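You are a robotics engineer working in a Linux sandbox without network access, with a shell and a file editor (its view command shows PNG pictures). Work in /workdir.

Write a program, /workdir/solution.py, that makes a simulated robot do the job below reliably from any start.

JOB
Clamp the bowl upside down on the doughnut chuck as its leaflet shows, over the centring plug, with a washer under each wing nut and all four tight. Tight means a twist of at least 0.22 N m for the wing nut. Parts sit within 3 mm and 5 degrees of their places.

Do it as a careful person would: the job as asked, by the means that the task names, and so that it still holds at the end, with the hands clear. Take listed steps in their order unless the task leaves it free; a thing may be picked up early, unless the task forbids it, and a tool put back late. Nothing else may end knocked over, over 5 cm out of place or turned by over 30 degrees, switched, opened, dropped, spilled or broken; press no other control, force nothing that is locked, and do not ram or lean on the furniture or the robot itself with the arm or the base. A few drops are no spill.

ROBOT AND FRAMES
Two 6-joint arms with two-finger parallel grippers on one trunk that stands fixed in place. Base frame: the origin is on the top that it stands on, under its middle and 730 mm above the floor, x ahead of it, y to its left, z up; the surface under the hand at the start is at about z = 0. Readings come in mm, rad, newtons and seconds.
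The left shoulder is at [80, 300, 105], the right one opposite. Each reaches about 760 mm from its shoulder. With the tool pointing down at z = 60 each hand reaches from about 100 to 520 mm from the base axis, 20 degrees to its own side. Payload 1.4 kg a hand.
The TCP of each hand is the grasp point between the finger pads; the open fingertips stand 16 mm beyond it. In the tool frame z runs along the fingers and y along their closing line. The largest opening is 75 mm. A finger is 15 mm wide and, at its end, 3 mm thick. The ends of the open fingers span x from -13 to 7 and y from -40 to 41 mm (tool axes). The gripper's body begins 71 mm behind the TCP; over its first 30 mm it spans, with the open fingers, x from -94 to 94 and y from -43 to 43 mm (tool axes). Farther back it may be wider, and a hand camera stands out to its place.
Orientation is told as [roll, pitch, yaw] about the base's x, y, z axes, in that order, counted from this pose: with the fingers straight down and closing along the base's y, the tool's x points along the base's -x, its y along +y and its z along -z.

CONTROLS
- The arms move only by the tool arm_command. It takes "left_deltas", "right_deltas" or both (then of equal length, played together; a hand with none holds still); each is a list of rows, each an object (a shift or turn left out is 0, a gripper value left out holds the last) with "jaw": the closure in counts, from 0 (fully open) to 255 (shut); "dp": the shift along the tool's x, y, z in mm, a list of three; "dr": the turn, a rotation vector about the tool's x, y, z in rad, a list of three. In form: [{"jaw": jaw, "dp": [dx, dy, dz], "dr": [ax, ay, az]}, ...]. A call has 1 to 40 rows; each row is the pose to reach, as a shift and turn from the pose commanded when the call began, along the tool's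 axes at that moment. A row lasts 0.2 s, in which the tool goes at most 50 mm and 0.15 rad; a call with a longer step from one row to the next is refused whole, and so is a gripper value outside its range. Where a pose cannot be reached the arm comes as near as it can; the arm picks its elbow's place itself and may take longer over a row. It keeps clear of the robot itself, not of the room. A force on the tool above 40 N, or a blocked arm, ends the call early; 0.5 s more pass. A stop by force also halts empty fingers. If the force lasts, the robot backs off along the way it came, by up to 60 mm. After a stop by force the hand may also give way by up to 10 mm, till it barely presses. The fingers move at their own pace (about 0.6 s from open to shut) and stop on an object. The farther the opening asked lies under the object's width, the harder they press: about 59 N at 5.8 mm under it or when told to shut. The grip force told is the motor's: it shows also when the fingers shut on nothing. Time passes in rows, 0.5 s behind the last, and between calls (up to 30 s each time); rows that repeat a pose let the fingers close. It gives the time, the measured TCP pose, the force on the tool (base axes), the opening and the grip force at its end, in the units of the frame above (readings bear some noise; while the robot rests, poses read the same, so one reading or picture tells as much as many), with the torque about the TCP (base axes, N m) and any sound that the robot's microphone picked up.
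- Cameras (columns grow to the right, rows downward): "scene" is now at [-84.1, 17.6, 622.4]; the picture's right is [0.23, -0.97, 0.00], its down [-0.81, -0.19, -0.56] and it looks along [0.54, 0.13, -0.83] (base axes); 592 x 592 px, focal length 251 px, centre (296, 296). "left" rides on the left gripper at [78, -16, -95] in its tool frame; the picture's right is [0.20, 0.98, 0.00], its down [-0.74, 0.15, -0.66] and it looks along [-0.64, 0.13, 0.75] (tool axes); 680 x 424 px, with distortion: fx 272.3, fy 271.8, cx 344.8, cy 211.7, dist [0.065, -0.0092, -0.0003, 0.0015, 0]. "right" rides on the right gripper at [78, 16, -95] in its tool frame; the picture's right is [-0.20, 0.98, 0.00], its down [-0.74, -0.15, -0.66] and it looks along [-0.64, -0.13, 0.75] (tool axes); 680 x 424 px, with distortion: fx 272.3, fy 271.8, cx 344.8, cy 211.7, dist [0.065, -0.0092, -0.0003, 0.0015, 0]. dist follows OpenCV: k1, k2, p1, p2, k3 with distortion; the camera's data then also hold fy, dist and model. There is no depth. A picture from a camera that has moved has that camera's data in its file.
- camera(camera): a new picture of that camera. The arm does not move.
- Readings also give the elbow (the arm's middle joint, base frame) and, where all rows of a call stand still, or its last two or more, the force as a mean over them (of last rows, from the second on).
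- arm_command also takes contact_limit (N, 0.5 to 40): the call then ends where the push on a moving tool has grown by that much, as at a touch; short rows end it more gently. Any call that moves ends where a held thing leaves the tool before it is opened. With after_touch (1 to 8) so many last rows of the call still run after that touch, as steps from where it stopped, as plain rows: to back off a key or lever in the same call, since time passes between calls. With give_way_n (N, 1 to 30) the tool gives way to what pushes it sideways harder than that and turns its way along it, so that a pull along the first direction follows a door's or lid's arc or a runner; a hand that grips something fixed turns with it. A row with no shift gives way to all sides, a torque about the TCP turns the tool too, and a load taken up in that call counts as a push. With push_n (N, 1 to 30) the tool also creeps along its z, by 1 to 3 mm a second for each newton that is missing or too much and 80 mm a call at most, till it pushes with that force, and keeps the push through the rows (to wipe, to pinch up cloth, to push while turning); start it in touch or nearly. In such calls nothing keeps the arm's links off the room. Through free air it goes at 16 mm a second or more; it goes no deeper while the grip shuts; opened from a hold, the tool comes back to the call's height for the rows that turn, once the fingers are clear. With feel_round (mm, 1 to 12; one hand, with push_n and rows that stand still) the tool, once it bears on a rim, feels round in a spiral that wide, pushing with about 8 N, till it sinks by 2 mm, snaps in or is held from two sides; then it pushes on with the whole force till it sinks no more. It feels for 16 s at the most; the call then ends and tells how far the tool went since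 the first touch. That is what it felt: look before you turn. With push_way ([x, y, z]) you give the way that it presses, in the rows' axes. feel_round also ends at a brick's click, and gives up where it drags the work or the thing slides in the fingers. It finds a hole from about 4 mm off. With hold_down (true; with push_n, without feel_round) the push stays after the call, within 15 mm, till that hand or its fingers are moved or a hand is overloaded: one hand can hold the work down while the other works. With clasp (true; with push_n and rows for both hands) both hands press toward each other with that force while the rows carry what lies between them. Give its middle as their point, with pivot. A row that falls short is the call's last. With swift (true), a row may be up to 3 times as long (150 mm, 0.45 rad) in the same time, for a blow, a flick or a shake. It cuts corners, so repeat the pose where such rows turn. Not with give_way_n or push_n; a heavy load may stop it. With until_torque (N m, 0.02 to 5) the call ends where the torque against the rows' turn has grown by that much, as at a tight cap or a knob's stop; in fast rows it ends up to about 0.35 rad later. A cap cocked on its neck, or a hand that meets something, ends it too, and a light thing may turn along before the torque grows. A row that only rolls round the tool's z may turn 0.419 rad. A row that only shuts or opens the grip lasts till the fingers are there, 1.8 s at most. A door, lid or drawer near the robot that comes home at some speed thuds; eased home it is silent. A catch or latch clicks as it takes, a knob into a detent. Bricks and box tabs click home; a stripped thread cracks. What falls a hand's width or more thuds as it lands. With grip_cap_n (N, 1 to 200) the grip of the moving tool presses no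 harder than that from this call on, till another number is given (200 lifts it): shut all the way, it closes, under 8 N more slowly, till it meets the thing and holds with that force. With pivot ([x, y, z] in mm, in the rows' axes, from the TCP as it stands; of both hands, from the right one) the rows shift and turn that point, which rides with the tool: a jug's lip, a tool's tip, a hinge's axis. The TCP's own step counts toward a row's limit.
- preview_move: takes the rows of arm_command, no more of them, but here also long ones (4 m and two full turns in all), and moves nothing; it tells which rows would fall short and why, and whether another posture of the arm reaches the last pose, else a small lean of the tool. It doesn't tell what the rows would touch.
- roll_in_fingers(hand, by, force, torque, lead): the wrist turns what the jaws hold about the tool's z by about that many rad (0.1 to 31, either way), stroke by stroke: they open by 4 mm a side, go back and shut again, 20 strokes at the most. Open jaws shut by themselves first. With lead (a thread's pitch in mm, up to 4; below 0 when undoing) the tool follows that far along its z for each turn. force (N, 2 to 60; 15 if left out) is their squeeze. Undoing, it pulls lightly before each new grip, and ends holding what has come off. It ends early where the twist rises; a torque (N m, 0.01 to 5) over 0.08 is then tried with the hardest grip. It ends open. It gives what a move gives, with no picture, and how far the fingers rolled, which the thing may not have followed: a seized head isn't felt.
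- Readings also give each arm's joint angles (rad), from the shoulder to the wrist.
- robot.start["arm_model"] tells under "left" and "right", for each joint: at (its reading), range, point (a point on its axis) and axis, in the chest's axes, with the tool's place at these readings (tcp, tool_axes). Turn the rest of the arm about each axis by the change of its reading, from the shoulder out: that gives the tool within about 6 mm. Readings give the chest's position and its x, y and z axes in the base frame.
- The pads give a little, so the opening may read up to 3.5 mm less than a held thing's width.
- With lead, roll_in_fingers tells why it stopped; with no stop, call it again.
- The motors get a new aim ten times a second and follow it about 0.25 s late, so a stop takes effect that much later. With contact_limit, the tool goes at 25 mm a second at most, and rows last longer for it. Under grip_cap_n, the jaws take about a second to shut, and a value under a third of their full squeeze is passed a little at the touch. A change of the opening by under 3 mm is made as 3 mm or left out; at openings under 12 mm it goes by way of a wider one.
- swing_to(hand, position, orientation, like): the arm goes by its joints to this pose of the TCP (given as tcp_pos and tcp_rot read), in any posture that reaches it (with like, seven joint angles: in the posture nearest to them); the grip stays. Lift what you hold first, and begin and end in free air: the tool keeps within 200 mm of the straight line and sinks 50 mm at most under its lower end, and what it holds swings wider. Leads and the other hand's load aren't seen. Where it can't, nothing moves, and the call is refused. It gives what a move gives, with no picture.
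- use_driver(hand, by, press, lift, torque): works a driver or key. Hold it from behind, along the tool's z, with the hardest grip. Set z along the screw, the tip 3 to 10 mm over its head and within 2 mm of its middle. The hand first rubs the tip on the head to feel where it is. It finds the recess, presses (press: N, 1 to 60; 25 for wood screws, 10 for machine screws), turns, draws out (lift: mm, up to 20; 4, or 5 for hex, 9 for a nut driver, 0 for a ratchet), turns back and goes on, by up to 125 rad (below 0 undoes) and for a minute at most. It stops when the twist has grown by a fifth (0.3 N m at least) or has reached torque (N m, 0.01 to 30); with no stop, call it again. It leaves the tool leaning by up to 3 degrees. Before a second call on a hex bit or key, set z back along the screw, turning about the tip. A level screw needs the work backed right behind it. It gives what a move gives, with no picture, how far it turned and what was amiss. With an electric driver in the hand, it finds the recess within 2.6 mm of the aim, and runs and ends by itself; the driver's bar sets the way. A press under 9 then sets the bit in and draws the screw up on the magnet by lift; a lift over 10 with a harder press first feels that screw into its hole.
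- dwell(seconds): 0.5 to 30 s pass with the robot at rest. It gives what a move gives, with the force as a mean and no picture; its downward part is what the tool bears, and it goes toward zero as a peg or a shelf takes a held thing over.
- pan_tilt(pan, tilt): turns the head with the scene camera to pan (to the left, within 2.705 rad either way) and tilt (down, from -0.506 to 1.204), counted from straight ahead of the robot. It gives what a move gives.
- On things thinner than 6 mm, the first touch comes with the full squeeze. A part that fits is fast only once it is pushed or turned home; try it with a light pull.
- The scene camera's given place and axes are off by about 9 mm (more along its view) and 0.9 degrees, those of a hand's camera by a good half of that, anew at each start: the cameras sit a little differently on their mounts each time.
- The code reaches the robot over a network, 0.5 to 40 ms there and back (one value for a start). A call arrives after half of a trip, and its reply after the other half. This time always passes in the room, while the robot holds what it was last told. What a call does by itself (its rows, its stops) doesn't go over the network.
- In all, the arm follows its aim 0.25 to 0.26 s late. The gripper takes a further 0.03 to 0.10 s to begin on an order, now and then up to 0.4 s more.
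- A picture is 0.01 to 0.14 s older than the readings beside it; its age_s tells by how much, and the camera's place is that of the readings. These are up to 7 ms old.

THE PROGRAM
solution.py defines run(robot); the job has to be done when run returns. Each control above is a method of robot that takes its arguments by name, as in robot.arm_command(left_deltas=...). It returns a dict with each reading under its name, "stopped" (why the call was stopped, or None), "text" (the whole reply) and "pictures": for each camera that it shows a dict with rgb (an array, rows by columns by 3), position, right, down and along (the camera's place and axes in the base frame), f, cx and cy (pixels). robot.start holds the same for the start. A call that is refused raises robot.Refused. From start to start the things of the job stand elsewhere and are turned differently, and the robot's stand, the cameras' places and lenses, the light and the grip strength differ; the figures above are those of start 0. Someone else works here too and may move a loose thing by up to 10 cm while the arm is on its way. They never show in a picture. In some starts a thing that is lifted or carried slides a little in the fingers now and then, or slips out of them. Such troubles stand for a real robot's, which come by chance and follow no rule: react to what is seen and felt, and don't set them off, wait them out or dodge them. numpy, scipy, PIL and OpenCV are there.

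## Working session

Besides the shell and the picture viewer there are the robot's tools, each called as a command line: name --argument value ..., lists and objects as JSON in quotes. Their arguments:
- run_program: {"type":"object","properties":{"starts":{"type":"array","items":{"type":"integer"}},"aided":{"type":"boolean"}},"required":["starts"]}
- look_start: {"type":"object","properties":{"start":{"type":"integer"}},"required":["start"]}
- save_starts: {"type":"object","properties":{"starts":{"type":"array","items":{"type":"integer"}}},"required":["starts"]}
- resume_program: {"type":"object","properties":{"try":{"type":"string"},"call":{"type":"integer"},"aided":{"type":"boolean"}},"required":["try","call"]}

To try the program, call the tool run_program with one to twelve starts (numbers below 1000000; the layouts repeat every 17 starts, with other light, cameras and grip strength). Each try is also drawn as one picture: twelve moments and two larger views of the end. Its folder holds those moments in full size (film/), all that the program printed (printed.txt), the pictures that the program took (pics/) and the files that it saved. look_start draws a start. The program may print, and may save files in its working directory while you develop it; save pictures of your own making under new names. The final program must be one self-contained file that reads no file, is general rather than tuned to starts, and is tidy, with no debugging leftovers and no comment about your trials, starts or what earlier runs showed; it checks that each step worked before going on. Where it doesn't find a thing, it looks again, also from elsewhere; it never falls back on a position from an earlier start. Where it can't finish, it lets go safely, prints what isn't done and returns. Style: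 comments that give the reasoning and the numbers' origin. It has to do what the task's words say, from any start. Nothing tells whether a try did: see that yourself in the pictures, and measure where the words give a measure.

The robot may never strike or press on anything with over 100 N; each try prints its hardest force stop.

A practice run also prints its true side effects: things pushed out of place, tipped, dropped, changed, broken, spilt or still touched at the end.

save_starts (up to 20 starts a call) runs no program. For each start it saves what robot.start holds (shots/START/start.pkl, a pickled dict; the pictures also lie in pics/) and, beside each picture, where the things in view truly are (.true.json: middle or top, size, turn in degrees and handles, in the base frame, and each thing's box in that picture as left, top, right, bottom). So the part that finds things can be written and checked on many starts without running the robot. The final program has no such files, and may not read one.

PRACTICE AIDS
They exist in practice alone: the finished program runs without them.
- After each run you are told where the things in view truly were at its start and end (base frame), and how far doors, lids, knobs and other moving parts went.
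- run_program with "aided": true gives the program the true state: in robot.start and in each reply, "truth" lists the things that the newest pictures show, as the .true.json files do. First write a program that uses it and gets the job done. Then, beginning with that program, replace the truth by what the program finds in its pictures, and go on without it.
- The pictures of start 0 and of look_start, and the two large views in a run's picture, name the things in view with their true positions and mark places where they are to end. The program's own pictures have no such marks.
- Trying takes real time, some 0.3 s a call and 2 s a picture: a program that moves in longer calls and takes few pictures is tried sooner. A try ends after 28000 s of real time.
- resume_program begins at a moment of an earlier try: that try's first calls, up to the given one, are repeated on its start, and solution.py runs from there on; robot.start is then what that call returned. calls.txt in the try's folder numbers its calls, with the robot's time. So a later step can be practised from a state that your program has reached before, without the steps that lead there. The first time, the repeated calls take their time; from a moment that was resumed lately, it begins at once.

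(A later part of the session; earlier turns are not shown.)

```bash
cd /workdir && cat src/f_bench.py src/k_plan.py
```

```text
# ---------------------------------------------------------------- the bench and the ways over it

TOP = crate((-2000, -2000, -100), (2000, 2000, 0))
FLOORS = {BOARD: 7.0, CHUCK: CHUCK_TOP, RING: RING_THICKNESS}  # level tops that something may fall on
HEAD_POST = [drum(55, 0, 75), crate((-160, -45, 0), (32, 45, 720))]
# An arm as boxes on its links: foot, upper arm, forearm, then motor, body, fingers and camera of the hand.
ARM_BOXES = [(0, (-45, -45, -105), (55, 45, 35)), (1, (-45, -45, 0), (45, 45, 310)), (2, (-100, -40, -40), (0, 40, 290)), (6, (-78, -36, -260), (-10, 36, -86)),
             (6, (-96, -62, -86), (8, 62, -48)), (6, (-60, -48, -48), (6, 48, 17)), (6, (0, -32, -122), (102, 32, -78))]


class Thing:
    """A thing for as long as nothing moves it: its pose as fitted, and what was expected of that."""

    def __init__(self, kind, pose, spread):
        self.kind, self.pose, self.guess, self.spread = kind, pose, pose, np.array(spread, float)
        self.sights = []   # the directions from which a hand's camera has seen it
        self.misses = 0    # pictures in a row that should have shown it and did not
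        self.done = False  # it is where the job wants it

    @property
    def middle(self):
        return apply(self.pose, [self.kind.shape.middle])[0]

    def obstacles(self):
        return [(to_local @ inv(self.pose), half, bore) for to_local, half, bore in self.kind.solids]


def parked(arm):
    return np.abs(arm.q - PARKED).max() < 0.15


def balls_of(kind, hold):
    """Balls in the tool's frame that fill a held thing."""
    radius = 3.0 if kind.small else 6.0
    cells = np.unique(np.round(kind.shape.corners / radius / 1.5), axis=0, return_index=True)[1]
    corners = kind.shape.corners[cells]
    inward = np.clip(kind.shape.middle - corners, -radius, radius)
    return np.c_[apply(hold, corners + inward * [0.5, 0.5, 1]), np.full(len(corners), radius)]


class Bench:
    """Where things are thought to be, and moves that keep clear of them."""

    def __init__(self, robot):
        self.arms = {side: Arm(robot, side) for side in SHOULDER}
        self.arms["left"].other, self.arms["right"].other = self.arms["right"], self.arms["left"]
        self.things = []
        self.rng = np.random.default_rng(0)

    def all_of(self, kind):
        return [thing for thing in self.things if thing.kind is kind]

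    def number(self, arm):
        return list(self.arms).index(arm.side)

    def walls(self):
        """The leaflet leans on the wall with one corner, and the chuck is fixed square to that wall."""
        if not (self.all_of(LEAFLET) and self.all_of(CHUCK)):
            return []
        leaflet, chuck = (level(self.all_of(kind)[0].pose) for kind in (LEAFLET, CHUCK))
        askew = np.clip(wrap(heading(chuck[:3, X]) - heading(leaflet[:3, X]), np.pi / 2), -0.25, 0.25)
        return [crate((-2000, 96 + 210 * abs(np.sin(askew)), 0), (2000, 1000, 2000), leaflet @ rot(Z, askew))]

    def floor_under(self, point):
        """The height of what a loose thing there would rest on."""
        tops = [0.0]
        for thing in self.things:
            top = thing.pose[Z, 3] + FLOORS.get(thing.kind, np.inf)
            if top < point[Z] + 4 and distance_to(thing.obstacles()[:1], np.array([[*point[:2], top - 1]]))[0] < 0:
                tops.append(top)
        return max(tops)

    def obstacles(self, arm=None, but=None, top=True):
        """All that is in the way; for an arm, also the other one, which is parked while it works."""
        found = [TOP] * top + HEAD_POST + self.walls()
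        if arm:
            found += [crate(low, high, arm.other.links(PARKED)[link]) for link, low, high in ARM_BOXES]
        return found + [o for thing in self.things if thing is not but for o in thing.obstacles()]

    def clearance(self, arm, q, opening, obstacles, load=None):
        centres, radii = arm_balls(arm.side, arm.links(q), opening, load)
        # The arm knows where its own foot is, so a third of the margin will do there.
        return np.minimum((distance_to(obstacles, centres) - radii).min(axis=-1), 3 * own_clearance(arm.side, q, opening))

    def travel(self, arm, goal, opening=None, margin=22.0):
        """Go to a posture by a free way. The other arm is parked first."""
        if np.isnan(goal).any():
            raise Setback(f"out of the {arm.side} arm's reach")
        if goal is not PARKED:
            self.park(arm.other)
        if opening is not None and own_clearance(arm.side, np.array([arm.q, goal]), OPEN).min() < 15:
            # Beside its own foot the hand has to be slim, so the fingers close before it goes and open after.
            arm.open(min(opening, arm.opening))
            self.travel(arm, goal, margin=margin)
            return arm.open(opening)
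        obstacles = self.obstacles(arm)
        load = None if arm.held is None else balls_of(arm.held, arm.hold)
        width = max(arm.width, opening or 0)
        ends = np.array([arm.q, goal])
        room = self.clearance(arm, ends, width, obstacles, load)

        def free(way):
            # An end may lie closer to something than the margin; the way then has to gain room from it.
            from_ends = np.linalg.norm(way[:, None] - ends, axis=2)
            needed = np.minimum(margin, (room - 1 + 40 * from_ends).min(axis=1))
            return self.clearance(arm, way, width, obstacles, load) > needed

        # Loose things may have been moved, so a long way leads over them: with the upper arm drawn back.
        corners = [arm.q, goal]
        tips = place(forward(arm.side, ends))
        if np.linalg.norm(tips[0] - tips[1]) > 90:
            high = np.clip(ends + np.outer(np.clip(170 - tips[:, Z], 0, 130) / 400, [0, -1, 0, 1, 0, 0]),
                           LOWEST + 0.06, HIGHEST - 0.06)
            corners[1:1] = high[free(high)]
        way = [arm.q] + [q for a, b in zip(corners, corners[1:]) for q in connect(a, b, free, self.rng)[1:]]
        arm.follow(way[1:], opening=opening, pace=1.0 if arm.held is None else 0.6)
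        # Near the stretched arm the controller settles on other joint angles, so it is the hand that is checked.
        if (np.abs(gap(*forward(arm.side, np.array([arm.q, goal])))) > np.repeat([20, 0.08], 3)).any():
            arm.rest()
            raise Setback(f"the {arm.side} arm has not arrived")

    def park(self, arm):
        if not parked(arm):
            self.travel(arm, PARKED, margin=30)

    def viewpoints(self, arm, target, distance, margin):
        """Postures from which the hand's camera has a free view of a point, with their lines of sight."""
        n, rng = 3000, self.rng
        # The fingers fill the picture's lower half, so the point has to show in the upper one.
        u, v = rng.uniform(-0.65, 0.65, n), rng.uniform(0.25, 0.5, n)
        ray = rot(Z, rng.uniform(-np.pi, np.pi, n)) @ rot(X, np.pi - rng.uniform(0, 60, n) * DEG)
        camera = (shift(*target) @ ray @ shift(z=-rng.uniform(*distance, n)) @ rot(Z, rng.uniform(-np.pi, np.pi, n))
                  @ rot(X, -v) @ rot(Y, -u))
        q = arm.posture(camera @ inv(arm.mount))
        good = np.flatnonzero((room_left(q) > 0.08) & (q[:, 1] > -0.9) & (q[:, 2] < 2.6))[:300]
        q, eye, sight, obstacles = q[good], place(camera[good]), ray[good, :3, Z], self.obstacles(arm)
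        line = np.linspace(eye, target - 65 * sight, 15)
        good = (self.clearance(arm, q, OPEN, obstacles) > margin) & (distance_to(obstacles, line).min(axis=0) > 0)
        return q[good], sight[good]


# ---------------------------------------------------------------- choosing hands and grasps

# A place to put a thing or to take it from: its poses there, how high the hand comes straight down,
# and the cost of each pose.
Stop = collections.namedtuple("Stop", "poses rise extra")
Leg = collections.namedtuple("Leg", "arm thing take grasp width opening put")  # put: None for the thing's own place
Push = collections.namedtuple("Push", "arm thing start end move")  # the tool's poses in the thing's frame; its shift
STRIDE = 15 * DEG
ROUND = rot(Z, -STRIDE * np.arange(24))  # clockwise from above, as a nut goes on
RISE = 40.0
RELAY = 2.5  # the cost of putting a thing down on the way; a lean of 30 degrees costs 0.5 at each end

# Where shut fingertips can push a thing along: the radius of a knob or rim, and the height of what they slide on.
RIMS = {PLUG: [(16, 8), (54, 0)], BOWL: [(24, 44), (62, 0)], RING: [(95, 0)], WASHER: [(12, 0)], NUT: [(10, 0), (19, 0)]}
FINGERTIPS = np.array([(x, y, TIP) for x in (-FINGER_EDGE - 2, FINGER_EDGE) for y in (-3, 3)])
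RUN_UP = 7.0  # they come down so far behind it


def alike(kind):
    """The turns of a thing that change nothing."""
    return ROUND[::24 // kind.turns] if kind.turns else ROUND


def lowered(kind, poses, height=0.0):
    """Poses shifted so that the thing's lowest point is at that height."""
    return shift(z=height - apply(poses, kind.shape.corners)[..., Z].min(axis=-1)) @ poses


class Planner(Survey):
    """Finds the cheapest way to bring a thing to its place, if need be by putting it down and taking it anew."""

    def costs(self, arm, tools, rise, opening, but=None):
        """The cost of coming straight down to each tool pose; infinite where it cannot be done."""
        cost = np.full(tools.shape[:-2], np.inf)
        lean = np.pi - tilt_of(tools)
        near = (lean < 88 * DEG) & (np.linalg.norm(place(tools) - place(SHOULDER[arm.side]), axis=-1) < 790)
        q = arm.posture(np.stack([tools[near], shift(z=rise) @ tools[near]]))
        room = room_left(q).min(axis=0)
        # A thing never lies in the fingers quite as planned, so there is some leeway once it is held.
        leeway = arm.held is not None
        near[near] = fine = room > 0.04 - 0.025 * leeway
        if fine.any():
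            q, opening = q[0, fine], np.broadcast_to(opening, near.shape)[near]
            centres, radii = arm_balls(arm.side, arm.links(q), opening)
            # The fingertips may touch what they stand over; the bulkier a part, the farther it has to stay off.
            clear = distance_to(self.obstacles(arm, but), centres + 3.5 * UP) - 1.35 * radii
            bulk = clear[:, radii > 4].min(axis=1)
            own = own_clearance(arm.side, q, opening)
            # What went wrong in one posture is tried again in another, if there is one.
            unlucky = sum(3 * np.exp(-np.sum((q - past) ** 2, axis=1) / 0.4 ** 2) for past in arm.unlucky)
            cost[near] = np.where((clear.min(axis=1) > -3 * leeway) & (own > -3), 0.03 / room[fine] + 3 / (np.abs(bulk) + 2) + unlucky
                                  + 0.5 * np.maximum(10 - own, 0) + 0.5 * (lean[near] / 0.52) ** 2, np.inf)
        return cost

    def table(self, kind, stop, grasps=None, but=None):
        """Costs by arm, pose and grasp; of all the kind's grasps, unless others are given."""
        grip = GRIPS[kind]
        grasps, opening = (grip.grasps, grip.openings) if grasps is None else (grasps, grip.opening)
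        tools = stop.poses[:, None] @ grasps
        return np.array([self.costs(arm, tools, stop.rise, opening, but) + np.reshape(stop.extra, (-1, 1))
                         for arm in self.arms.values()])

    def beyond_bench(self, spots):
        """How far spots may be off the top. It is convex, so it lies under all between the things and the robot's feet."""
        known = [place(thing.guess)[:2] for thing in self.calibration.spans if isinstance(thing, Thing) and thing.sights]
        bounds = ConvexHull(known + [place(T)[:2] for T in SHOULDER.values()]).equations
        return (spots[..., :2] @ bounds[:, :2].T + bounds[:, 2]).max(axis=-1)

    def free_spots(self, kind, count):
        """Roomy spots on the bench."""
        spots = np.array(list(itertools.product(range(130, 640, 20), range(-500, 501, 20), [0.0])))
        room = np.minimum.reduce([distance_to(self.obstacles(top=False), spots + 5 * UP),
                                  20 - self.beyond_bench(spots) + kind.shape.radius,
                                  *[np.linalg.norm(spots - place(T) * [1, 1, 0], axis=1) - 130 for T in SHOULDER.values()]])
        merit, chosen = np.minimum(room - kind.shape.radius, 70) - 0.08 * np.abs(spots[:, Y]), []
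        merit[room < kind.shape.radius + 10] = -np.inf
        while len(chosen) < count and merit.max() > -np.inf:
            chosen.append(spots[np.argmax(merit)])
            merit[np.linalg.norm(spots - chosen[-1], axis=1) < (70 if kind.small else 45)] = -np.inf
        return chosen

    def hubs(self, kind, count):
        """Ways to rest a thing on the bench, as pairs of stops: to put it there, and to take it again."""
        pairs = []
        for spot in self.free_spots(kind, count):
            for turn in kind.headings(2 * STRIDE):
                upright = shift(*spot) @ turn @ alike(kind)
                if kind is WASHER:  # the fingertips may stand out below it
                    pairs.append([Stop(shift(z=4) @ upright, RISE, 0), Stop(upright, RISE, 0)])
                    continue
                if kind is not NUT:
                    pairs.append([Stop(upright, RISE, 0)] * 2)
                    continue
                # No hand can turn a nut by the 96 degrees from lying to standing without meeting the
                # bench, but a nut that is let go up to 24 degrees askew falls back on its foot.
                tilts = np.repeat([-24, -16, -8, 0, 8, 16, 24], 2) * DEG
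                askew = lowered(NUT, np.tile(upright, (7, 1, 1)) @ rot(X, tilts))
                pairs.append([Stop(askew, RISE, 8 * tilts ** 2), Stop(upright, RISE, 0)])
                pairs += [[Stop(shift(*spot) @ turn @ rest @ alike(NUT), RISE, 0)] * 2 for rest in NUT.rests[:2]]
        return pairs

    def plan(self, things, goal_costs):
        """The first leg of the cheapest way for one of these things. goal_costs are by arm and grasp."""
        kind = things[0].kind
        grip, arms = GRIPS[kind], list(self.arms.values())
        # Pads that close on the flat ends of a lying nut's boss turn it square, so they may come askew.
        skews = (0, 20, -20) if kind is NUT else (0,)
        turns = np.concatenate([alike(kind) @ shift(z=6) @ rot(Y, skew * DEG) @ shift(z=-6) for skew in skews])
        takes = np.array([self.table(kind, Stop(thing.pose @ turns, RISE, 0), but=thing) for thing in things])
        takes[:, :, len(alike(kind)):] += np.where(grip.widths == BOSS, 1, np.inf)
        for count in (0, 8, 40):
            hubs = self.hubs(kind, count)
            onward = goal_costs[None]
            if hubs:
                puts = [self.table(kind, put) for put, _ in hubs]
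                down = np.array([table.min(axis=1) for table in puts])
                up = np.array([(table if put is take else self.table(kind, take)).min(axis=1)
                               for table, (put, take) in zip(puts, hubs)])
                for _ in range(3):
                    value = RELAY + (up + onward.min(axis=0) + grip.costs).min(axis=(1, 2))
                    onward = np.vstack([goal_costs[None], down + value[:, None, None]])
            total = takes + onward.min(axis=0)[:, None] + grip.costs
            which, a, turn, g = np.unravel_index(np.argmin(total), total.shape)
            if total.min() < (np.inf if count else 2 * RELAY):
                hub = np.argmin(onward[:, a, g]) - 1
                put = None if hub < 0 else hubs[hub][0].poses[np.argmin(puts[hub][a, :, g])]
                return Leg(arms[a], things[which], turns[turn], grip.grasps[g], grip.widths[g], grip.openings[g], put)
        return self.plan_push(things, onward.min(axis=0) + grip.costs)

    def way_to_push(self, thing, move, count):
        """The best of so many random ways to set the shut fingertips behind a thing and push it along, or None.

        Rolled about the fingers, the hand has its camera at the side and can lean farther than for a grasp.
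        """
        def touching(turns, spots):
            corners = apply(turns, FINGERTIPS)
            return shift(*(spots - corners[np.arange(len(turns)), corners[..., Z].argmin(axis=1)]).T) @ turns

        # Friction keeps the fingertips in their place on a rim that they meet up to 25 degrees aslant.
        yaw, lean, roll, aslant = self.rng.uniform((-180, -30, -105, -25), (180, 86, 105, 25), (count, 4)).T * DEG
        turns = pointing(yaw, lean) @ rot(Z, roll)
        radius, height = self.rng.choice(RIMS[thing.kind], count).T
        spots = thing.middle * [1, 1, 0] + place(rot(Z, heading(move) + aslant) @ shift(-radius - 2, 0, height))
        starts, options = touching(turns, spots), [(np.inf, None)]
        for arm in self.arms.values():
            first = (self.costs(arm, starts, 20, 0) + self.costs(arm, shift(*-RUN_UP * unit(move)) @ starts, 20, 0, thing)
                     + 8 * aslant ** 2)
            k = np.repeat(np.argsort(first)[:20], 50)
            # In a narrow place the hand has to swing round the fingertips on the way.
            swings = self.rng.normal(0, (0, 0, 0, 0.08, 0.08, 0.16), (len(k), 6))
            ends, middles = (touching(nudge(share * swings) @ turns[k], spots[k] + share * move) for share in (1, 0.5))
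            costs = first[k] + sum(self.costs(arm, tools, 20, 0, thing) for tools in (middles, ends)) + 3 * np.linalg.norm(swings, axis=1)
            best = np.argmin(costs)
            options.append((costs[best], Push(arm, thing, *inv(thing.pose) @ [starts[k[best]], ends[best]], move)))
        return min(options, key=lambda option: option[0])[1]

    def plan_push(self, things, onward):
        """No hand can take these things where they lie: find a way to push one along the bench to where one can."""
        kind, options = things[0].kind, []
        foot = 12 if kind is NUT else kind.solids[0][1][X]
        for thing, way in itertools.product(things, ROUND[:, :3, X]):
            ends = [(np.inf, thing, way)]
            for length in range(24, 125, 12):
                path = thing.middle * [1, 1, 0] + np.linspace(0, length, 8)[:, None] * way + 5 * UP
                room = distance_to(self.obstacles(but=thing, top=False), path) - foot
                if (self.floor_under(thing.middle) == 0 and room.min() > min(room[0], 3) - 2
                        and self.beyond_bench(path[-1]) < max(25, foot - 10)):
                    takes = self.table(kind, Stop(shift(*length * way) @ thing.pose @ alike(kind), RISE, 0), but=thing)
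                    ends.append(((takes + onward[:, None]).min() + length / 100, thing, length * way))
            options.append(min(ends, key=lambda end: end[0]))
        options = sorted((option for option in options if option[0] < np.inf), key=lambda option: option[0])
        for count, (_, thing, move) in itertools.product((10000, 80000), options):
            push = self.way_to_push(thing, move, count)
            if push:
                return push
        raise Setback(f"no way to bring the {kind.name} to its place")
```

```bash
cd /workdir && cat src/l_hands.py src/m_job.py src/o_run.py
```

```text
# ---------------------------------------------------------------- taking and putting

PRESS = 4.5  # what a part is pressed down with: enough to rule over the joints' friction


class Hands(Planner):
    """Takes things up and puts them down, by what the hand's own camera shows just before."""

    def local(self, shot, thing):
        """A thing's pose as the arm will meet it: the arm's remaining error is the same for this picture."""
        if thing not in shot.fits:
            return thing.pose
        pose = self.camera(shot) @ shot.fits[thing].pose
        return pose @ rot(Z, heading((inv(pose) @ thing.pose)[:3, X])) if thing.kind is RING else pose

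    def approach(self, arm, tool, rise, opening=None):
        self.travel(arm, arm.posture(shift(z=rise) @ tool), opening)

    def rise(self, arm, height):
        """Straight up, and where the wrist runs out of travel, leaning."""
        q = arm.posture(between(arm.pose, shift(z=height) @ arm.pose, 4))
        q = q[np.isfinite(q).all(axis=1)]
        if len(q):
            arm.follow(q)

    def holding(self, arm):
        return arm.held is not None and abs(arm.width - arm.held_width) < 0.25 * arm.held_width

    def check_hold(self, arm):
        if not self.holding(arm):
            raise Setback(f"the {arm.held.name} has slipped from the fingers")

    def hover(self, arm, thing, grasp, rise, opening):
        """Bring the hand over a thing that may have been nudged. Returns the thing, entered anew, and the last picture."""
        thing = self.renew(thing)
        # The ring's holes show only from above.
        if thing.kind is RING and not self.check(thing):
            raise Setback("the ring is not where it was")
        for last in (False, True):
            self.approach(arm, thing.pose @ grasp, rise, opening)
            shot = self.look(arm)
            if last or (thing in shot.fits and self.calibration.doubt(thing) < 1.5):
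                return thing, shot
            # It is gone, or dim from this side, or seen too flat. A look from above tells.
            if not self.check(thing, len(thing.sights) + 1):
                raise Setback(f"the {thing.kind.name} is not where it was")

    def push(self, leg):
        """Push a thing along the bench, with the fingertips sliding lightly on what is below them."""
        arm, kind, way = leg.arm, leg.thing.kind, unit(leg.move)
        back = shift(*-RUN_UP * way)
        thing, shot = self.hover(arm, leg.thing, inv(leg.thing.pose) @ back @ leg.thing.pose @ leg.start, 20, 0)
        (start, end), tips = self.local(shot, thing) @ [leg.start, leg.end], (0, 0, TIP)
        arm.glide(shift(z=4) @ back @ start)
        arm.settle(shift(z=4) @ back @ start, tips, within=1.5, height=2, angle=0.05, tries=6)
        arm.follow(arm.posture(back @ start), force=-0.5 * UP, point=tips)
        # The arm gives by up to 10 mm a newton, so it has to lead by all that friction can ask for.
        force = (0.5 + 12 * GRIPS[kind].mass) * way - 0.5 * UP
        arm.follow(arm.posture(between(back @ start, end, int(np.linalg.norm(leg.move) / 4))), force=force, point=tips)
        self.things.remove(thing)
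        self.rise(arm, 20)
        self.check(self.enter(kind, shift(*leg.move) @ thing.pose, kind.spread(12, 0.8)), 2)

    def pick(self, leg):
        arm, kind = leg.arm, leg.thing.kind
        thing, shot = self.hover(arm, leg.thing, leg.take @ leg.grasp, RISE, leg.opening)
        pose = self.local(shot, thing) @ leg.take
        tool = pose @ leg.grasp
        tips = (0, 0, TIP)
        arm.glide(shift(z=12) @ tool)
        arm.settle(shift(z=12) @ tool, tips, within=1.0, tries=5)
        # Fingers that have to come that near the bench are set on it: the joints are soft enough for that.
        lowest = apply(tool, [(x, 0, TIP) for x in (-FINGER_EDGE, FINGER_EDGE)])[:, Z].min() - self.floor_under(thing.middle)
        arm.glide(shift(z=-lowest - 2) @ tool if lowest < 2 else tool, stride=4)
        if lowest >= 2:
            arm.settle(tool, tips, within=1.5, height=0.9, angle=0.03, tries=3)
        arm.shut(GRIPS[kind].squeeze)
        self.things.remove(thing)
        # The pads centre the thing and square it; where it lies along them stays as it was.
        arm.held, arm.hold, arm.held_width = kind, inv(leg.grasp), arm.width
        arm.hold[[X, Z], 3] = (inv(arm.pose) @ pose)[[X, Z], 3]
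        if abs(arm.width - leg.width) > 3.5:
            arm.open(leg.opening)
            self.rise(arm, RISE)
            self.make_sure(kind, pose)
            raise Setback(f"the fingers closed to {arm.held_width:.0f} mm on the {kind.name}")
        self.rise(arm, RISE)
        self.check_hold(arm)

    def make_sure(self, kind, pose):
        """Enter a thing that should be near a pose, and make sure of it."""
        thing = self.enter(kind, pose, kind.spread(3, 0.15) * [1, 1, 3, 3, 3, 1])
        return thing if self.check(thing) else None

    def look_in_hand(self, arm):
        """Take a picture, and find in it how the held thing lies in the fingers; it may have slid."""
        shot = self.look(arm)
        tool, hand = inv(shot.eye.on_tool(arm.errors)), shot.robot[0]
        # It can swivel about the line between the pads, and slide along them.
        lever = np.eye(6)
        lever[:3, 3:] = np.cross(np.eye(3), place(arm.hold) - (0, 0, 10)).T
        root = turned(tool) @ lever * [1.2, 0.4, 1.2, 0.025, 0.05, 0.025]
        fits = [shot.view.locate(arm.held, [tool @ arm.hold], wide ** 2 * root @ root.T, [hand], self.rng, tries)
                for wide, tries in ((1, 2), (3, 6))]
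        if None not in fits:
            fit = fits[1] if fits[1].support > fits[0].support + 0.06 else fits[0]
            if fit.support > 0.3:
                arm.hold = inv(tool) @ fit.pose
        return shot

    def let_go(self, arm, opening, rise=RISE):
        arm.open(opening)
        self.rise(arm, rise)

    def set_down(self, arm, pose):
        """Rest the held thing on the bench."""
        kind = arm.held
        self.approach(arm, pose @ inv(arm.hold), RISE)
        self.check_hold(arm)
        self.look_in_hand(arm)
        tool = pose @ inv(arm.hold)
        arm.glide(shift(z=6) @ tool)
        arm.glide(shift(z=-2) @ tool, stride=3)
        pose = arm.pose @ arm.hold
        self.let_go(arm, min(arm.width + 15, OPEN))
        # It settles in the nearest of its ways to rest.
        rests = kind.rests[:2] + kind.rests[-1:] if kind is NUT else [np.eye(4)]
        rest = max(rests, key=lambda rest: rest[Z, :3] @ pose[Z, :3])
        pose = shift(*place(pose)[:2]) @ rot(Z, heading(pose[:3, X])) @ shift(*place(rest) * [-1, -1, 0]) @ rest
        thing = self.enter(kind, pose, (3, 3, 0.5, 0.03, 0.03, 0.15) if kind is NUT else kind.spread(3, 0.1))
        self.look(arm)
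        self.check(thing, 2 if kind is NUT else 1)

    def set_aside(self, arm):
        """Put down a thing that lies badly in the fingers, as nearly upright as they can."""
        kind = arm.held
        tools = pointing(STRIDE * np.arange(24)[:, None], np.arange(-35, 66, 2.5) * DEG).reshape(-1, 4, 4)
        poses = lowered(kind, tools @ arm.hold)
        poses[:, :2, 3] = 0
        poses[:, Z, 3] += np.maximum(3 - apply(poses @ inv(arm.hold), FINGER_BALLS[:, :3])[..., Z].min(axis=1), 0)
        poses = np.concatenate([shift(*spot) @ poses for spot in self.free_spots(kind, 12)] or [poses[:0]])
        costs = self.costs(arm, poses @ inv(arm.hold), RISE, arm.width + 15) + (kind is not NUT) * 30 * tilt_of(poses)
        if np.isinf(costs).all():
            raise Setback(f"no room to put the {kind.name} down")
        self.set_down(arm, poses[np.argmin(costs)])

    def fetch(self, kind, goal_costs):
        """Get a thing of this kind into the hand that can bring it to its place, and return that arm."""
        for _ in range(7):
            self.take_stock()
            leg = self.plan([thing for thing in self.all_of(kind) if not thing.done], goal_costs)
            if isinstance(leg, Push):
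                self.push(leg)
                continue
            self.pick(leg)
            if leg.put is None:
                return leg.arm
            self.set_down(leg.arm, leg.put)
        raise Setback(f"the {kind.name} does not come to rest as it should")


# ---------------------------------------------------------------- the job

# Heights of a part's underside over the bench: where it would first touch if it were off its place,
# and where it is let go. The ring is let go early, because the inner finger would meet the bowl.
TOUCH = {PLUG: 58.5, BOWL: 57.0, RING: STUD_TOP, WASHER: STUD_TOP, NUT: STUD_TOP}
RELEASE = {PLUG: CHUCK_TOP - 1, BOWL: CHUCK_TOP - 1, RING: RING_SEAT + 6, WASHER: RING_SEAT + RING_THICKNESS + 5, NUT: STUD_TOP}
HOME = {PLUG: CHUCK_TOP, BOWL: CHUCK_TOP, RING: RING_SEAT, WASHER: RING_SEAT + RING_THICKNESS}
OVER_STUDS = STUD_TOP + 16
# How wide a part is rubbed about in one round after the other, from its start to its end. At 1 the aim
# circles by 2.5 mm and pushes sideways as hard as down, which takes the part some 3 mm round its place.
RUBS = [(0.2, 0.7), (0.7, 1.2), (1.2, 1.5), (1.5, 0.5), (0.5, 0.3)]


class Job(Hands):
    @property
    def chuck(self):
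        return self.all_of(CHUCK)[0]

    def goal(self, kind, at):
        """The stop over the chuck's middle or over one of its studs."""
        poses = self.chuck.pose @ shift(at[X], at[Y], RELEASE[kind]) @ (ROUND if kind is NUT else alike(kind))
        # A far stud asks for more lean than the bench allows where the washer is taken; its hole has play for that.
        tilts = np.repeat([0, 6, 12] if kind is WASHER else [0], len(poses)) * DEG
        return Stop(np.resize(poses, (len(tilts), 4, 4)) @ rot(Y, -tilts), OVER_STUDS - RELEASE[kind], 30 * tilts)

    def goal_costs(self, kind, at, grasps=None):
        """By arm, pose and grasp. The more the tool leans, the flatter its camera sees the place."""
        lean = np.pi - tilt_of(GRIPS[kind].grasps if grasps is None else grasps)
        costs = self.table(kind, self.goal(kind, at), grasps) + (0.2 if kind in (PLUG, BOWL) else 0.8) * (lean / 0.52) ** 3
        if kind is NUT:
            strides = free_strides(costs)
            costs = np.where(strides > 0, costs + 0.4 * (12 - strides) + 10 / (strides + 2), np.inf)
        return costs

    def bring_over(self, kind, at):
        """Fetch a part and hold it over its place. Returns the arm and the part's turn about the upright there."""
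        arm = self.fetch(kind, self.goal_costs(kind, at).min(axis=1))
        costs = self.goal_costs(kind, at, inv(arm.hold)[None])[self.number(arm), :, 0]
        if np.isinf(costs).all():
            raise Setback(f"the {kind.name} lies badly in the fingers")
        goal = self.goal(kind, at)
        pose = goal.poses[np.argmin(costs)]
        self.approach(arm, pose @ inv(arm.hold), goal.rise)
        return arm, shift(z=-RELEASE[kind]) @ inv(self.chuck.pose) @ pose

    def misjudged(self, shot, point):
        """How far off its true place the arm that took this picture will meet a point near the chuck."""
        anchor = next((thing for thing in self.all_of(RING) if thing.done), self.chuck)
        return apply(self.local(shot, anchor) @ inv(anchor.pose), [point])[0] - point

    def aim(self, arm, on_chuck):
        """Look, and bring the held part to just over its place. Returns that place at the bench's height."""
        self.check_hold(arm)
        shot = self.look_in_hand(arm)
        point = place(self.chuck.pose @ on_chuck) + TOUCH[arm.held] * UP
        target = shift(*self.misjudged(shot, point)) @ self.chuck.pose @ on_chuck
        above = shift(z=TOUCH[arm.held] + 4) @ target @ inv(arm.hold)
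        if np.isinf(self.costs(arm, above[None], 0, arm.width))[0]:
            raise Setback(f"the {arm.held.name} has slid too far in the fingers")
        arm.glide(above)
        arm.settle(above, place(arm.hold), within=0.7, tries=8)
        return target

    def height(self, arm, target):
        return place(arm.pose @ arm.hold - target)[Z]

    def lower(self, arm, target, height):
        arm.glide(shift(z=height) @ target @ inv(arm.hold), stride=3)

    def rub(self, arm, target, widths):
        """Press the held part on what holds it up and circle with it, so that a hole finds its stud and does not jam."""
        phase, width = 0.95 * np.arange(20), np.linspace(*widths, 20)
        way = rot(Z, phase)[:, :3, X] * width[:, None]
        poses = shift(*(2.5 * way + (self.height(arm, target) - 1) * UP).T) @ target @ rot(Z, 0.03 * width * np.sin(1.7 * phase))
        arm.follow(arm.posture(poses @ inv(arm.hold)), force=PRESS * (0.8 * way - UP), point=place(arm.hold))

    def work_on(self, arm, target):
        """Bring the held part down over its stud or studs; tells whether it went."""
        kind = arm.held
        # The wrist gives more than its readings tell, so a part that is held up may seem some mm lower.
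        through = 0.4 * TOUCH[kind] + 0.6 * RELEASE[kind]
        self.lower(arm, target, TOUCH[kind] - 6)
        for widths in RUBS:
            if self.height(arm, target) > through:
                self.rub(arm, target, widths)
        went = self.height(arm, target) <= through
        self.lower(arm, target, RELEASE[kind] - 1 if went else TOUCH[kind] + 14)
        return went

    def sits(self, kind, at):
        """Is a part of this kind down in that place? Then it is done: the pin, the plug and the studs leave it no play.

        A part that has not gone on stands some mm higher, or askew. It cannot be lower than its place.
        """
        for thing in self.all_of(kind):
            off = place(inv(self.chuck.pose) @ thing.pose) - at - HOME[kind] * UP
            if np.linalg.norm(off[:2]) < 3.5 and -10 < off[Z] < (2.5 if kind is BOWL else 5) and tilt_of(thing.pose) < 5 * DEG:
                thing.done = True
                return True
        return False

    def seat(self, kind, at=(0, 0, 0)):
        self.take_stock()
        if self.sits(kind, at):
            return
        arm, on_chuck = self.bring_over(kind, at)
        if not any(self.work_on(arm, self.aim(arm, on_chuck)) for _ in range(3)):
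            raise Setback(f"the {kind.name} does not go on")
        self.let_go(arm, arm.width + (7 if kind is RING else 12), OVER_STUDS - RELEASE[kind] + 5)
        thing = self.enter(kind, shift(z=HOME[kind]) @ self.chuck.pose @ level(on_chuck), (2, 2, 3, 0.03, 0.03, 0.01 if kind.turns else 1e-3))
        self.look(arm)
        if not any(self.check(thing, sights) and self.sits(kind, at) for sights in (2, 4)):
            raise Setback(f"the {kind.name} is not in its place")


def free_strides(costs):
    """For each turn of a nut (the second axis), how many strides it can go on from there, half a turn at most."""
    return np.cumprod([np.roll(np.isfinite(costs), -k, axis=1) for k in range(13)], axis=0).sum(axis=0) - 1


# ---------------------------------------------------------------- seeing it through

class Worker(Clamping):
    def free_hands(self):
        """After a setback: put down what is still held, and lift the open fingers clear."""
        for arm in self.arms.values():
            if self.holding(arm):
                self.set_aside(arm)
            elif not parked(arm):
                if arm.held is not None:
                    self.note_loss(arm.held, place(arm.pose @ arm.hold))
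                self.let_go(arm, min(arm.width + 12, OPEN), 25)

    def persist(self, step, *arguments):
        """Do a step, and begin it anew after each setback."""
        for arm in self.arms.values():
            arm.unlucky = []
        for count in range(8):
            try:
                if count:
                    self.free_hands()
                return step(*arguments)
            except (Setback, self.robot.Refused, np.linalg.LinAlgError) as setback:
                reason = setback
                for arm in self.arms.values():
                    arm.unlucky.append(arm.q)
        raise Defeat(reason)

    def withdraw(self):
        for arm in self.arms.values():
            self.park(arm)

    def steps(self):
        """What is to be done, in the leaflet's order."""
        return ([("finding the chuck", self.overview)]
                + [(f"calibrating the {side} arm", self.calibrate, arm) for side, arm in self.arms.items()]
                + [(f"fitting the {kind.name}", self.seat, kind) for kind in (PLUG, BOWL, RING)]
                + [(f"fitting washer {k}", self.seat, WASHER, at) for k, at in enumerate(STUDS, 1)]
                + [(f"fitting wing nut {k}", self.run_down, at) for k, at in enumerate(STUDS, 1)]
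                + [("tightening the wing nuts", self.tighten), ("taking the hands away", self.withdraw)])


def run(robot):
    worker = Worker(robot)
    steps = worker.steps()
    try:
        while steps:
            worker.persist(*steps[0][1:])
            steps.pop(0)
        print("The bowl is clamped and all four wing nuts are tight.")
    except Exception as reason:  # whatever it is, the hands must still be freed
        print(f"Stopped: {reason}. Not done: {', '.join(step[0] for step in steps)}.")
        for step in (worker.free_hands, worker.withdraw):
                worker.persist(step)
```

```bash
cd /workdir && cat src/n_nuts.py
```

```text
# ---------------------------------------------------------------- the nuts

NUT_SEAT = RING_SEAT + RING_THICKNESS + WASHER_THICKNESS - 0.8  # the cork gives a little
OVER_NUTS = OVER_STUDS + 12
# The job asks for 0.22 N m. The wrist's own friction reads as 0.1, so this is about 0.4 on the nut.
TIGHT = 0.5
# A nut can be held with the hand turned on by so many strides from the grip across the wing tips. From 5 to 7
# the pads lie on the boss, and at 7 a wing lies on a pad as well, so that nothing can slip. At 8 and 9 the
# closing fingers push the nut on until it lies as at 7, which is rough for a nut that is nearly tight.
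# These are the costs, in strides.
HOLDS = np.tile([14, np.inf, np.inf, np.inf, np.inf, 7, 5, 0, 9, 12, np.inf, np.inf], 2)
PUSHED = np.maximum(np.arange(24) % 12 - 7, 0)
# The opening that takes in the wings at each turn. Less than the widest is used only where there is no room for that.
WINGS_ACROSS = SPAN * np.abs(np.cos(STRIDE * np.arange(24))) + 14
OPENINGS = (GRIPS[NUT].opening, 34)
FLICKED = 30 * DEG  # where a flick leaves a wing, counted from the hand's heading
SHOVE = 28.0        # on a wing, 14 mm from the axis, this is 0.33 N m and 4 N of the joints' friction
SHOVED = 10.0       # how far past the axis a shove goes; the wing would slip off at 15


def poking(lean):
    """The tool's pose when the front of the shut fingers' end, which is 13 mm broad, is over the origin at a wing's height."""
    return shift(-np.minimum(10.6 / np.tan(lean * DEG), 13 * np.cos(lean * DEG)), 0, 9) @ pinch(lean, 0)


def flick(lean):
    """Tool poses, over a nut's foot, by which the shut fingertips push it on by half a turn.

    They push twice: across its near side, then along its left. The wing slips off after about 16 mm, but its
    0.05 N m bend the soft arm by 25 mm or more, less so along the fingers, and each push goes on beyond that.
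    """
    across, along = 43 + 14 * np.sin(lean * DEG) ** 2, 19 + 24 * np.cos(lean * DEG)
    way = [(8, 12, 17), (-10, -21, 17), (-10, -21, 4), (-10, -21, 0), *np.linspace((-10, -21, 0), (-10, across - 20, 0), 5),
           (-7, across - 9, 0), (-2, across, 0), (-2, across, 0), (-20, 30, 0), (-21, 16, 0), (-19, 16, 0),
           (-8, 16, 0), (8, 16, 0), (along, 7, 4)]
    return shift(*np.transpose(way)) @ poking(lean)


FLICKS = np.array([flick(lean) for lean in LEANS[LEANS > 10]])


def screwed(pose, angle):
    """A nut's pose after so many rad clockwise."""
    return pose @ rot(Z, -angle) @ shift(z=-PITCH * angle / (2 * np.pi))


class Clamping(Job):
    """Starts the nuts, spins them down with a fingertip, and tightens them stroke by stroke."""

    def nut_on(self, at):
        for nut in self.all_of(NUT):
            if np.linalg.norm((place(inv(self.chuck.pose) @ nut.pose) - at)[:2]) < 5 and nut.pose[Z, 3] > NUT_SEAT - 5:
                nut.done = True
                return nut
        return None

    def look_on_stud(self, at):
        """A nut that has gone missing may be on its stud all the same, at any height and heading."""
        nut = self.enter(NUT, self.chuck.pose @ shift(at[X], at[Y], NUT_SEAT + 4), (3, 3, 3.5, 0.01, 0.01, 0.9))
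        if self.check(nut, 2) and len(nut.sights) < 2:
            self.things.remove(nut)

    def on_stud(self, at, pose):
        """The pose on that stud's axis with the same height and heading."""
        return shift(*apply(self.chuck.pose, [at])[0, :2], pose[Z, 3]) @ rot(Z, heading(pose[:3, X]))

    def turn(self, arm, pose, angle, **options):
        """Turn the tool about a nut's axis, and return the nut's pose after that."""
        way = screwed(pose, np.linspace(0, angle, int(abs(angle) / 0.13) + 2)[1:])
        arm.follow(arm.posture(way @ inv(arm.hold)), point=place(arm.hold), **options)
        return way[-1]

    def start_nut(self, at):
        """Set a nut on a stud and turn it under a light push, until a pull shows that the thread has taken it."""
        arm, on_chuck = self.bring_over(NUT, at)
        stop = Stop(shift(z=STUD_TOP) @ self.chuck.pose @ on_chuck @ ROUND, 6, 0)
        angle = STRIDE * np.clip(free_strides(self.table(NUT, stop, inv(arm.hold)[None]))[self.number(arm), 0, 0], 1, 6)
        for attempt in range(5):
            target = self.aim(arm, on_chuck)
            try:
                self.lower(arm, target, STUD_TOP - 5)
                self.rub(arm, target, (0.5 + 0.2 * attempt, 0.15))
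                pose = shift(z=self.height(arm, target) - 1) @ target
                pose = self.turn(arm, pose, angle, force=-PRESS * UP)
                # A loose nut follows this pull by 8 mm or more; on the thread, the wrist gives 3 at most.
                height = self.height(arm, target)
                arm.follow(arm.posture(shift(z=5) @ arm.pose), force=4 * UP, point=place(arm.hold))
                if self.height(arm, target) < height + 5:
                    arm.glide(pose @ inv(arm.hold), stride=3)
                    break
            except Setback:
                # It may be on the thread by now, so it must not be carried off. A look will tell.
                pose = self.on_stud(at, arm.pose @ arm.hold)
                break
            arm.glide(shift(z=14) @ pose @ inv(arm.hold))
            self.turn(arm, shift(z=14) @ pose, -angle)
        else:
            raise Setback("the wing nut does not take the thread")
        self.let_go(arm, GRIPS[NUT].opening, OVER_NUTS - pose[Z, 3])
        nut = self.enter(NUT, pose, (1, 1, 2, 0.02, 0.02, 0.15))
        self.look(arm)
        if not self.check(nut):
            raise Setback("the wing nut has not stayed on its stud")

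    def spin(self, nut, at, halves):
        """Flick a nut on by so many half turns."""
        foot = shift(*place(self.on_stud(at, nut.pose)))
        tools = shift(z=-PITCH * halves / 2) @ foot @ ROUND[:, None, None] @ FLICKS[:, [3, 10, -2, -1]]
        costs = [self.costs(arm, tools, 17, 0, nut).max(axis=-1) + parked(arm) for arm in self.arms.values()]
        if np.isinf(costs).all():
            raise Setback("no hand can spin the wing nut")
        number, turn, lean = np.unravel_index(np.argmin(costs), np.shape(costs))
        arm, foot = list(self.arms.values())[number], foot @ ROUND[turn]
        self.approach(arm, foot @ FLICKS[lean, 1], 3, 0)
        foot = shift(*self.misjudged(self.look(arm), place(foot))) @ foot
        # Now and then a flick misses, so only a look can tell how far the nut has got.
        self.revise(nut, self.on_stud(at, shift(z=-0.4 * PITCH * halves) @ foot @ rot(Z, FLICKED)),
                    (0.5, 0.5, 0.6 + 0.2 * halves, 0.01, 0.01, 0.7))
        for done in range(halves):
            way = arm.posture(shift(z=-0.4 * PITCH * done) @ foot @ FLICKS[lean])
            arm.follow(way[int(done == 0):-3])
            with contextlib.suppress(Stopped):
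                arm.follow(way[-3:], contact_limit=25)
        self.rise(arm, 17)
        arm.follow(way[1])
        self.look(arm)

    def shove(self, nut, at):
        """Push a wing on along the shut fingers, where the arm is stiff. Returns how far it went and whether it is tight."""
        pose, tips = self.on_stud(at, nut.pose), (0, 0, TIP)
        wings = np.tile(np.arange(70, 151, 5), 2) * DEG  # where the wing may lie, counted from the hand's heading
        feet = pose @ rot(Z, np.repeat([0, np.pi], len(wings) // 2) - wings)
        lines, backs = np.clip(SPAN / 2 * np.sin(wings) - 2, 10.5, 15), SPAN / 2 * np.minimum(np.cos(wings), 0) - 7
        starts, ends = ((feet @ shift(x, lines))[:, None] @ poking(LEANS[LEANS > 45]) for x in (backs, SHOVED))
        costs = [self.costs(arm, starts, 17, 0, nut) + self.costs(arm, ends, 17, 0, nut) + 8 * np.abs(wings[:, None] - 100 * DEG)
                 for arm in self.arms.values()]
        if np.isinf(costs).all():
            raise Setback("no hand can turn the wing nut on")
        number, k, lean = np.unravel_index(np.argmin(costs), np.shape(costs))
        arm, way = list(self.arms.values())[number], feet[k, :3, X]
        self.approach(arm, starts[k, lean], 17, 0)
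        start = shift(*self.misjudged(self.look(arm), place(pose))) @ starts[k, lean]
        arm.glide(start, stride=6)
        arm.settle(start, tips, within=1.5, height=1.5, angle=0.03, tries=4)
        gone, lead, tight = 0.0, 2.0, False
        while backs[k] + gone < SHOVED and not tight and lead < 2 * SHOVE:
            arm.follow(arm.posture(shift(*(gone + 3) * way) @ start), force=lead * way, point=tips)
            before, gone = gone, way @ (apply(arm.pose, [tips]) - apply(start, [tips]))[0]
            lead += 4 * (gone < before + 2)
            tight = gone < before + 2 and -way @ arm.force > SHOVE
        arm.follow(arm.posture(shift(*(gone - 3) * way) @ start))
        self.rise(arm, 17)
        angle = max(wings[k] - np.arctan2(lines[k] - 2, backs[k] + gone), 0)
        self.revise(nut, screwed(pose, angle), (0.5, 0.5, 0.5, 0.01, 0.01, 0.3))
        self.look(arm)
        return angle, tight

    def ways_to_turn(self, nut, pose, opening):
        """Costs, free strides and merits of holding a nut, each by arm, turn of the hand and lean."""
        costs = np.array([self.costs(arm, pose @ ROUND[:, None] @ FROM_ABOVE, OVER_NUTS - pose[Z, 3], opening, nut)
                          for arm in self.arms.values()])
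        strides = free_strides(costs)
        costs[:, WINGS_ACROSS > opening] = np.inf
        return costs, strides, np.where(strides > 0, np.minimum(strides + PUSHED[:, None], 12) - costs - HOLDS[:, None], -np.inf)

    def reach_nut(self, nut, at, opening):
        """Bring open fingers round a nut from above. Returns the arm, the nut's pose as it meets it, and the way to hold it."""
        for _ in range(3):
            pose = self.on_stud(at, nut.pose)
            merits = self.ways_to_turn(nut, pose, opening)[2]
            if np.isinf(merits.max()):
                raise Setback("the wing nut does not lie as expected")
            number, turn, lean = np.unravel_index(np.argmax(merits), merits.shape)
            arm = list(self.arms.values())[number]
            self.approach(arm, pose @ ROUND[turn] @ FROM_ABOVE[lean], OVER_NUTS - pose[Z, 3], opening)
            shot = self.look(arm)
            if abs(heading((inv(pose) @ nut.pose)[:3, X])) < 0.12:
                break
        pose = shift(*self.misjudged(shot, place(pose)) + (nut.pose - pose)[Z, 3] * UP) @ pose
        arm.hold = inv(ROUND[turn] @ FROM_ABOVE[lean])
        arm.glide(pose @ inv(arm.hold), stride=6)
        arm.settle(pose @ inv(arm.hold), (0, 0, TIP), within=1.5, height=1.5, angle=0.03, tries=3)
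        return arm, pose, turn, lean

    def swing_back(self, arm, nut, pose, turn, lean):
        """Turn the open fingers back for the next stroke, unless coming anew from above gains much. Returns the hand's new turn."""
        costs, _, merits = self.ways_to_turn(nut, pose, arm.opening)
        turns = (turn - np.arange(16)) % 24
        free = np.cumprod(np.isfinite(costs[self.number(arm), turns[1:], lean]))
        options = np.where(np.r_[1, free], merits[self.number(arm), turns, lean], -np.inf)
        back = np.argmax(options)
        if options[back] <= merits.max() - 4:
            return None
        self.turn(arm, pose, -back * STRIDE)
        return turns[back]

    def stroke(self, arm, pose, angle):
        """Turn a nut that is held. Returns its pose, how far it went and whether it is tight."""
        # Against a tight nut the twist grows by 0.06 N m a degree, and by a third of that as a nut comes to bear.
        done, step = 0.0, 4 * DEG
        while done < angle - 1e-6:
            step = min(step, angle - done)
            pose, done = self.turn(arm, pose, step), done + step
            # Both measures are noisy, and the joints' lag reads a little higher than the motors' torque.
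            twist = min(arm.twist, -arm.exerted(place(arm.hold))[3] - 0.07)
            if twist > TIGHT:
                return pose, done, True
            step = min(2 * step, 20 * DEG) if twist < 0.2 else 4 * DEG
        return pose, done, False

    def wind(self, nut, at, angle, opening):
        """Take hold of a nut and turn it, stroke after stroke. Returns how far it went and whether it is tight."""
        arm, pose, turn, lean = self.reach_nut(nut, at, opening)
        start, doubt, done = pose, 1.0, 0.0
        try:
            while turn is not None:
                strides = self.ways_to_turn(nut, pose, opening)[1][self.number(arm), turn, lean]
                width = arm.shut(55)
                if width < BOSS - 3 or (width > SPAN - 3) != (turn % 12 == 0):
                    if width < BOSS - 3:
                        self.lose(nut)
                    raise Setback(f"the fingers closed to {width:.0f} mm on the wing nut")
                pose, done, turn = screwed(pose, PUSHED[turn] * STRIDE), done + PUSHED[turn] * STRIDE, turn - PUSHED[turn]
                arm.hold = inv(ROUND[turn] @ FROM_ABOVE[lean])
                pose, part, tight = self.stroke(arm, pose, np.clip(angle - done, 0.05, max(strides, 1) * STRIDE))
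                arm.open(opening)
                if tight:
                    # Under that twist the wrist gives, and pads on the boss slip until a wing catches.
                    lost = 0.08 + STRIDE * (turn % 12 > 0) * (7 - turn % 12)
                    pose, part = screwed(pose, -lost), part - lost
                done += part
                turn = None if tight or done > angle - 1e-6 else self.swing_back(arm, nut, pose, turn, lean)
            doubt = 0.4 if BOSS + 4 < width < SPAN - 3 else 0.1
        finally:
            self.revise(nut, self.on_stud(at, nut.pose @ inv(start) @ pose), (0.5, 0.5, 0.4 + doubt / 2, 0.01, 0.01, doubt))
        self.rise(arm, OVER_NUTS - pose[Z, 3])
        self.look(arm)
        return done, tight

    def drive(self, at, angle):
        """Turn a nut on by an angle, or until it is tight. Returns how far it went and whether it is."""
        nut, done, tight = self.nut_on(at), 0.0, False
        while done < angle - 1e-6 and not tight:
            if self.calibration.doubt_of_turn(nut) > 0.2 and not self.check(nut, len(nut.sights) + 1):
                raise Setback("the wing nut is not on its stud")
            # At the edge of the arms' reach there are headings at which no hand can hold it.
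            openings = [o for o in OPENINGS if self.ways_to_turn(nut, self.on_stud(at, nut.pose), o)[2].max() > -np.inf]
            part, tight = self.wind(nut, at, angle - done, openings[0]) if openings else self.shove(nut, at)
            done += part if tight else max(part, STRIDE)
        return done, tight

    def run_down(self, at):
        """Put a nut on a stud and spin it down to just over its washer. The ring rocks on the bowl, so none may go first."""
        if self.nut_on(at) is None and self.missing(NUT) > 0:
            self.look_on_stud(at)
        for count in range(8):
            if self.nut_on(at) is None:
                self.start_nut(at)
            nut = self.nut_on(at)
            if nut is None or not self.check(nut):
                raise Setback("the wing nut is not on its stud")
            # It may meet its washer early where the opposite nut has tipped the ring.
            left = nut.pose[Z, 3] - NUT_SEAT
            if left < 0.8 + 0.2 * count:
                return
            self.spin(nut, at, int(np.clip(2 * (left - 0.2) / PITCH, 1, 12)))
        raise Setback("the wing nut does not go down")

    def pull_up(self, at):
        if self.nut_on(at) is None:
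            self.run_down(at)
        return self.drive(at, np.pi)

    def tighten(self):
        """Crosswise, half a turn at most at a time, until a whole round finds every nut tight already."""
        firm = 0
        for at in [STUDS[k] for k in (0, 2, 1, 3)] * 12:
            angle, tight = self.persist(self.pull_up, at)
            firm = firm + 1 if tight and angle < 20 * DEG else int(tight)
            if firm == 4:
                return
        raise Setback("the wing nuts do not get tight")
```

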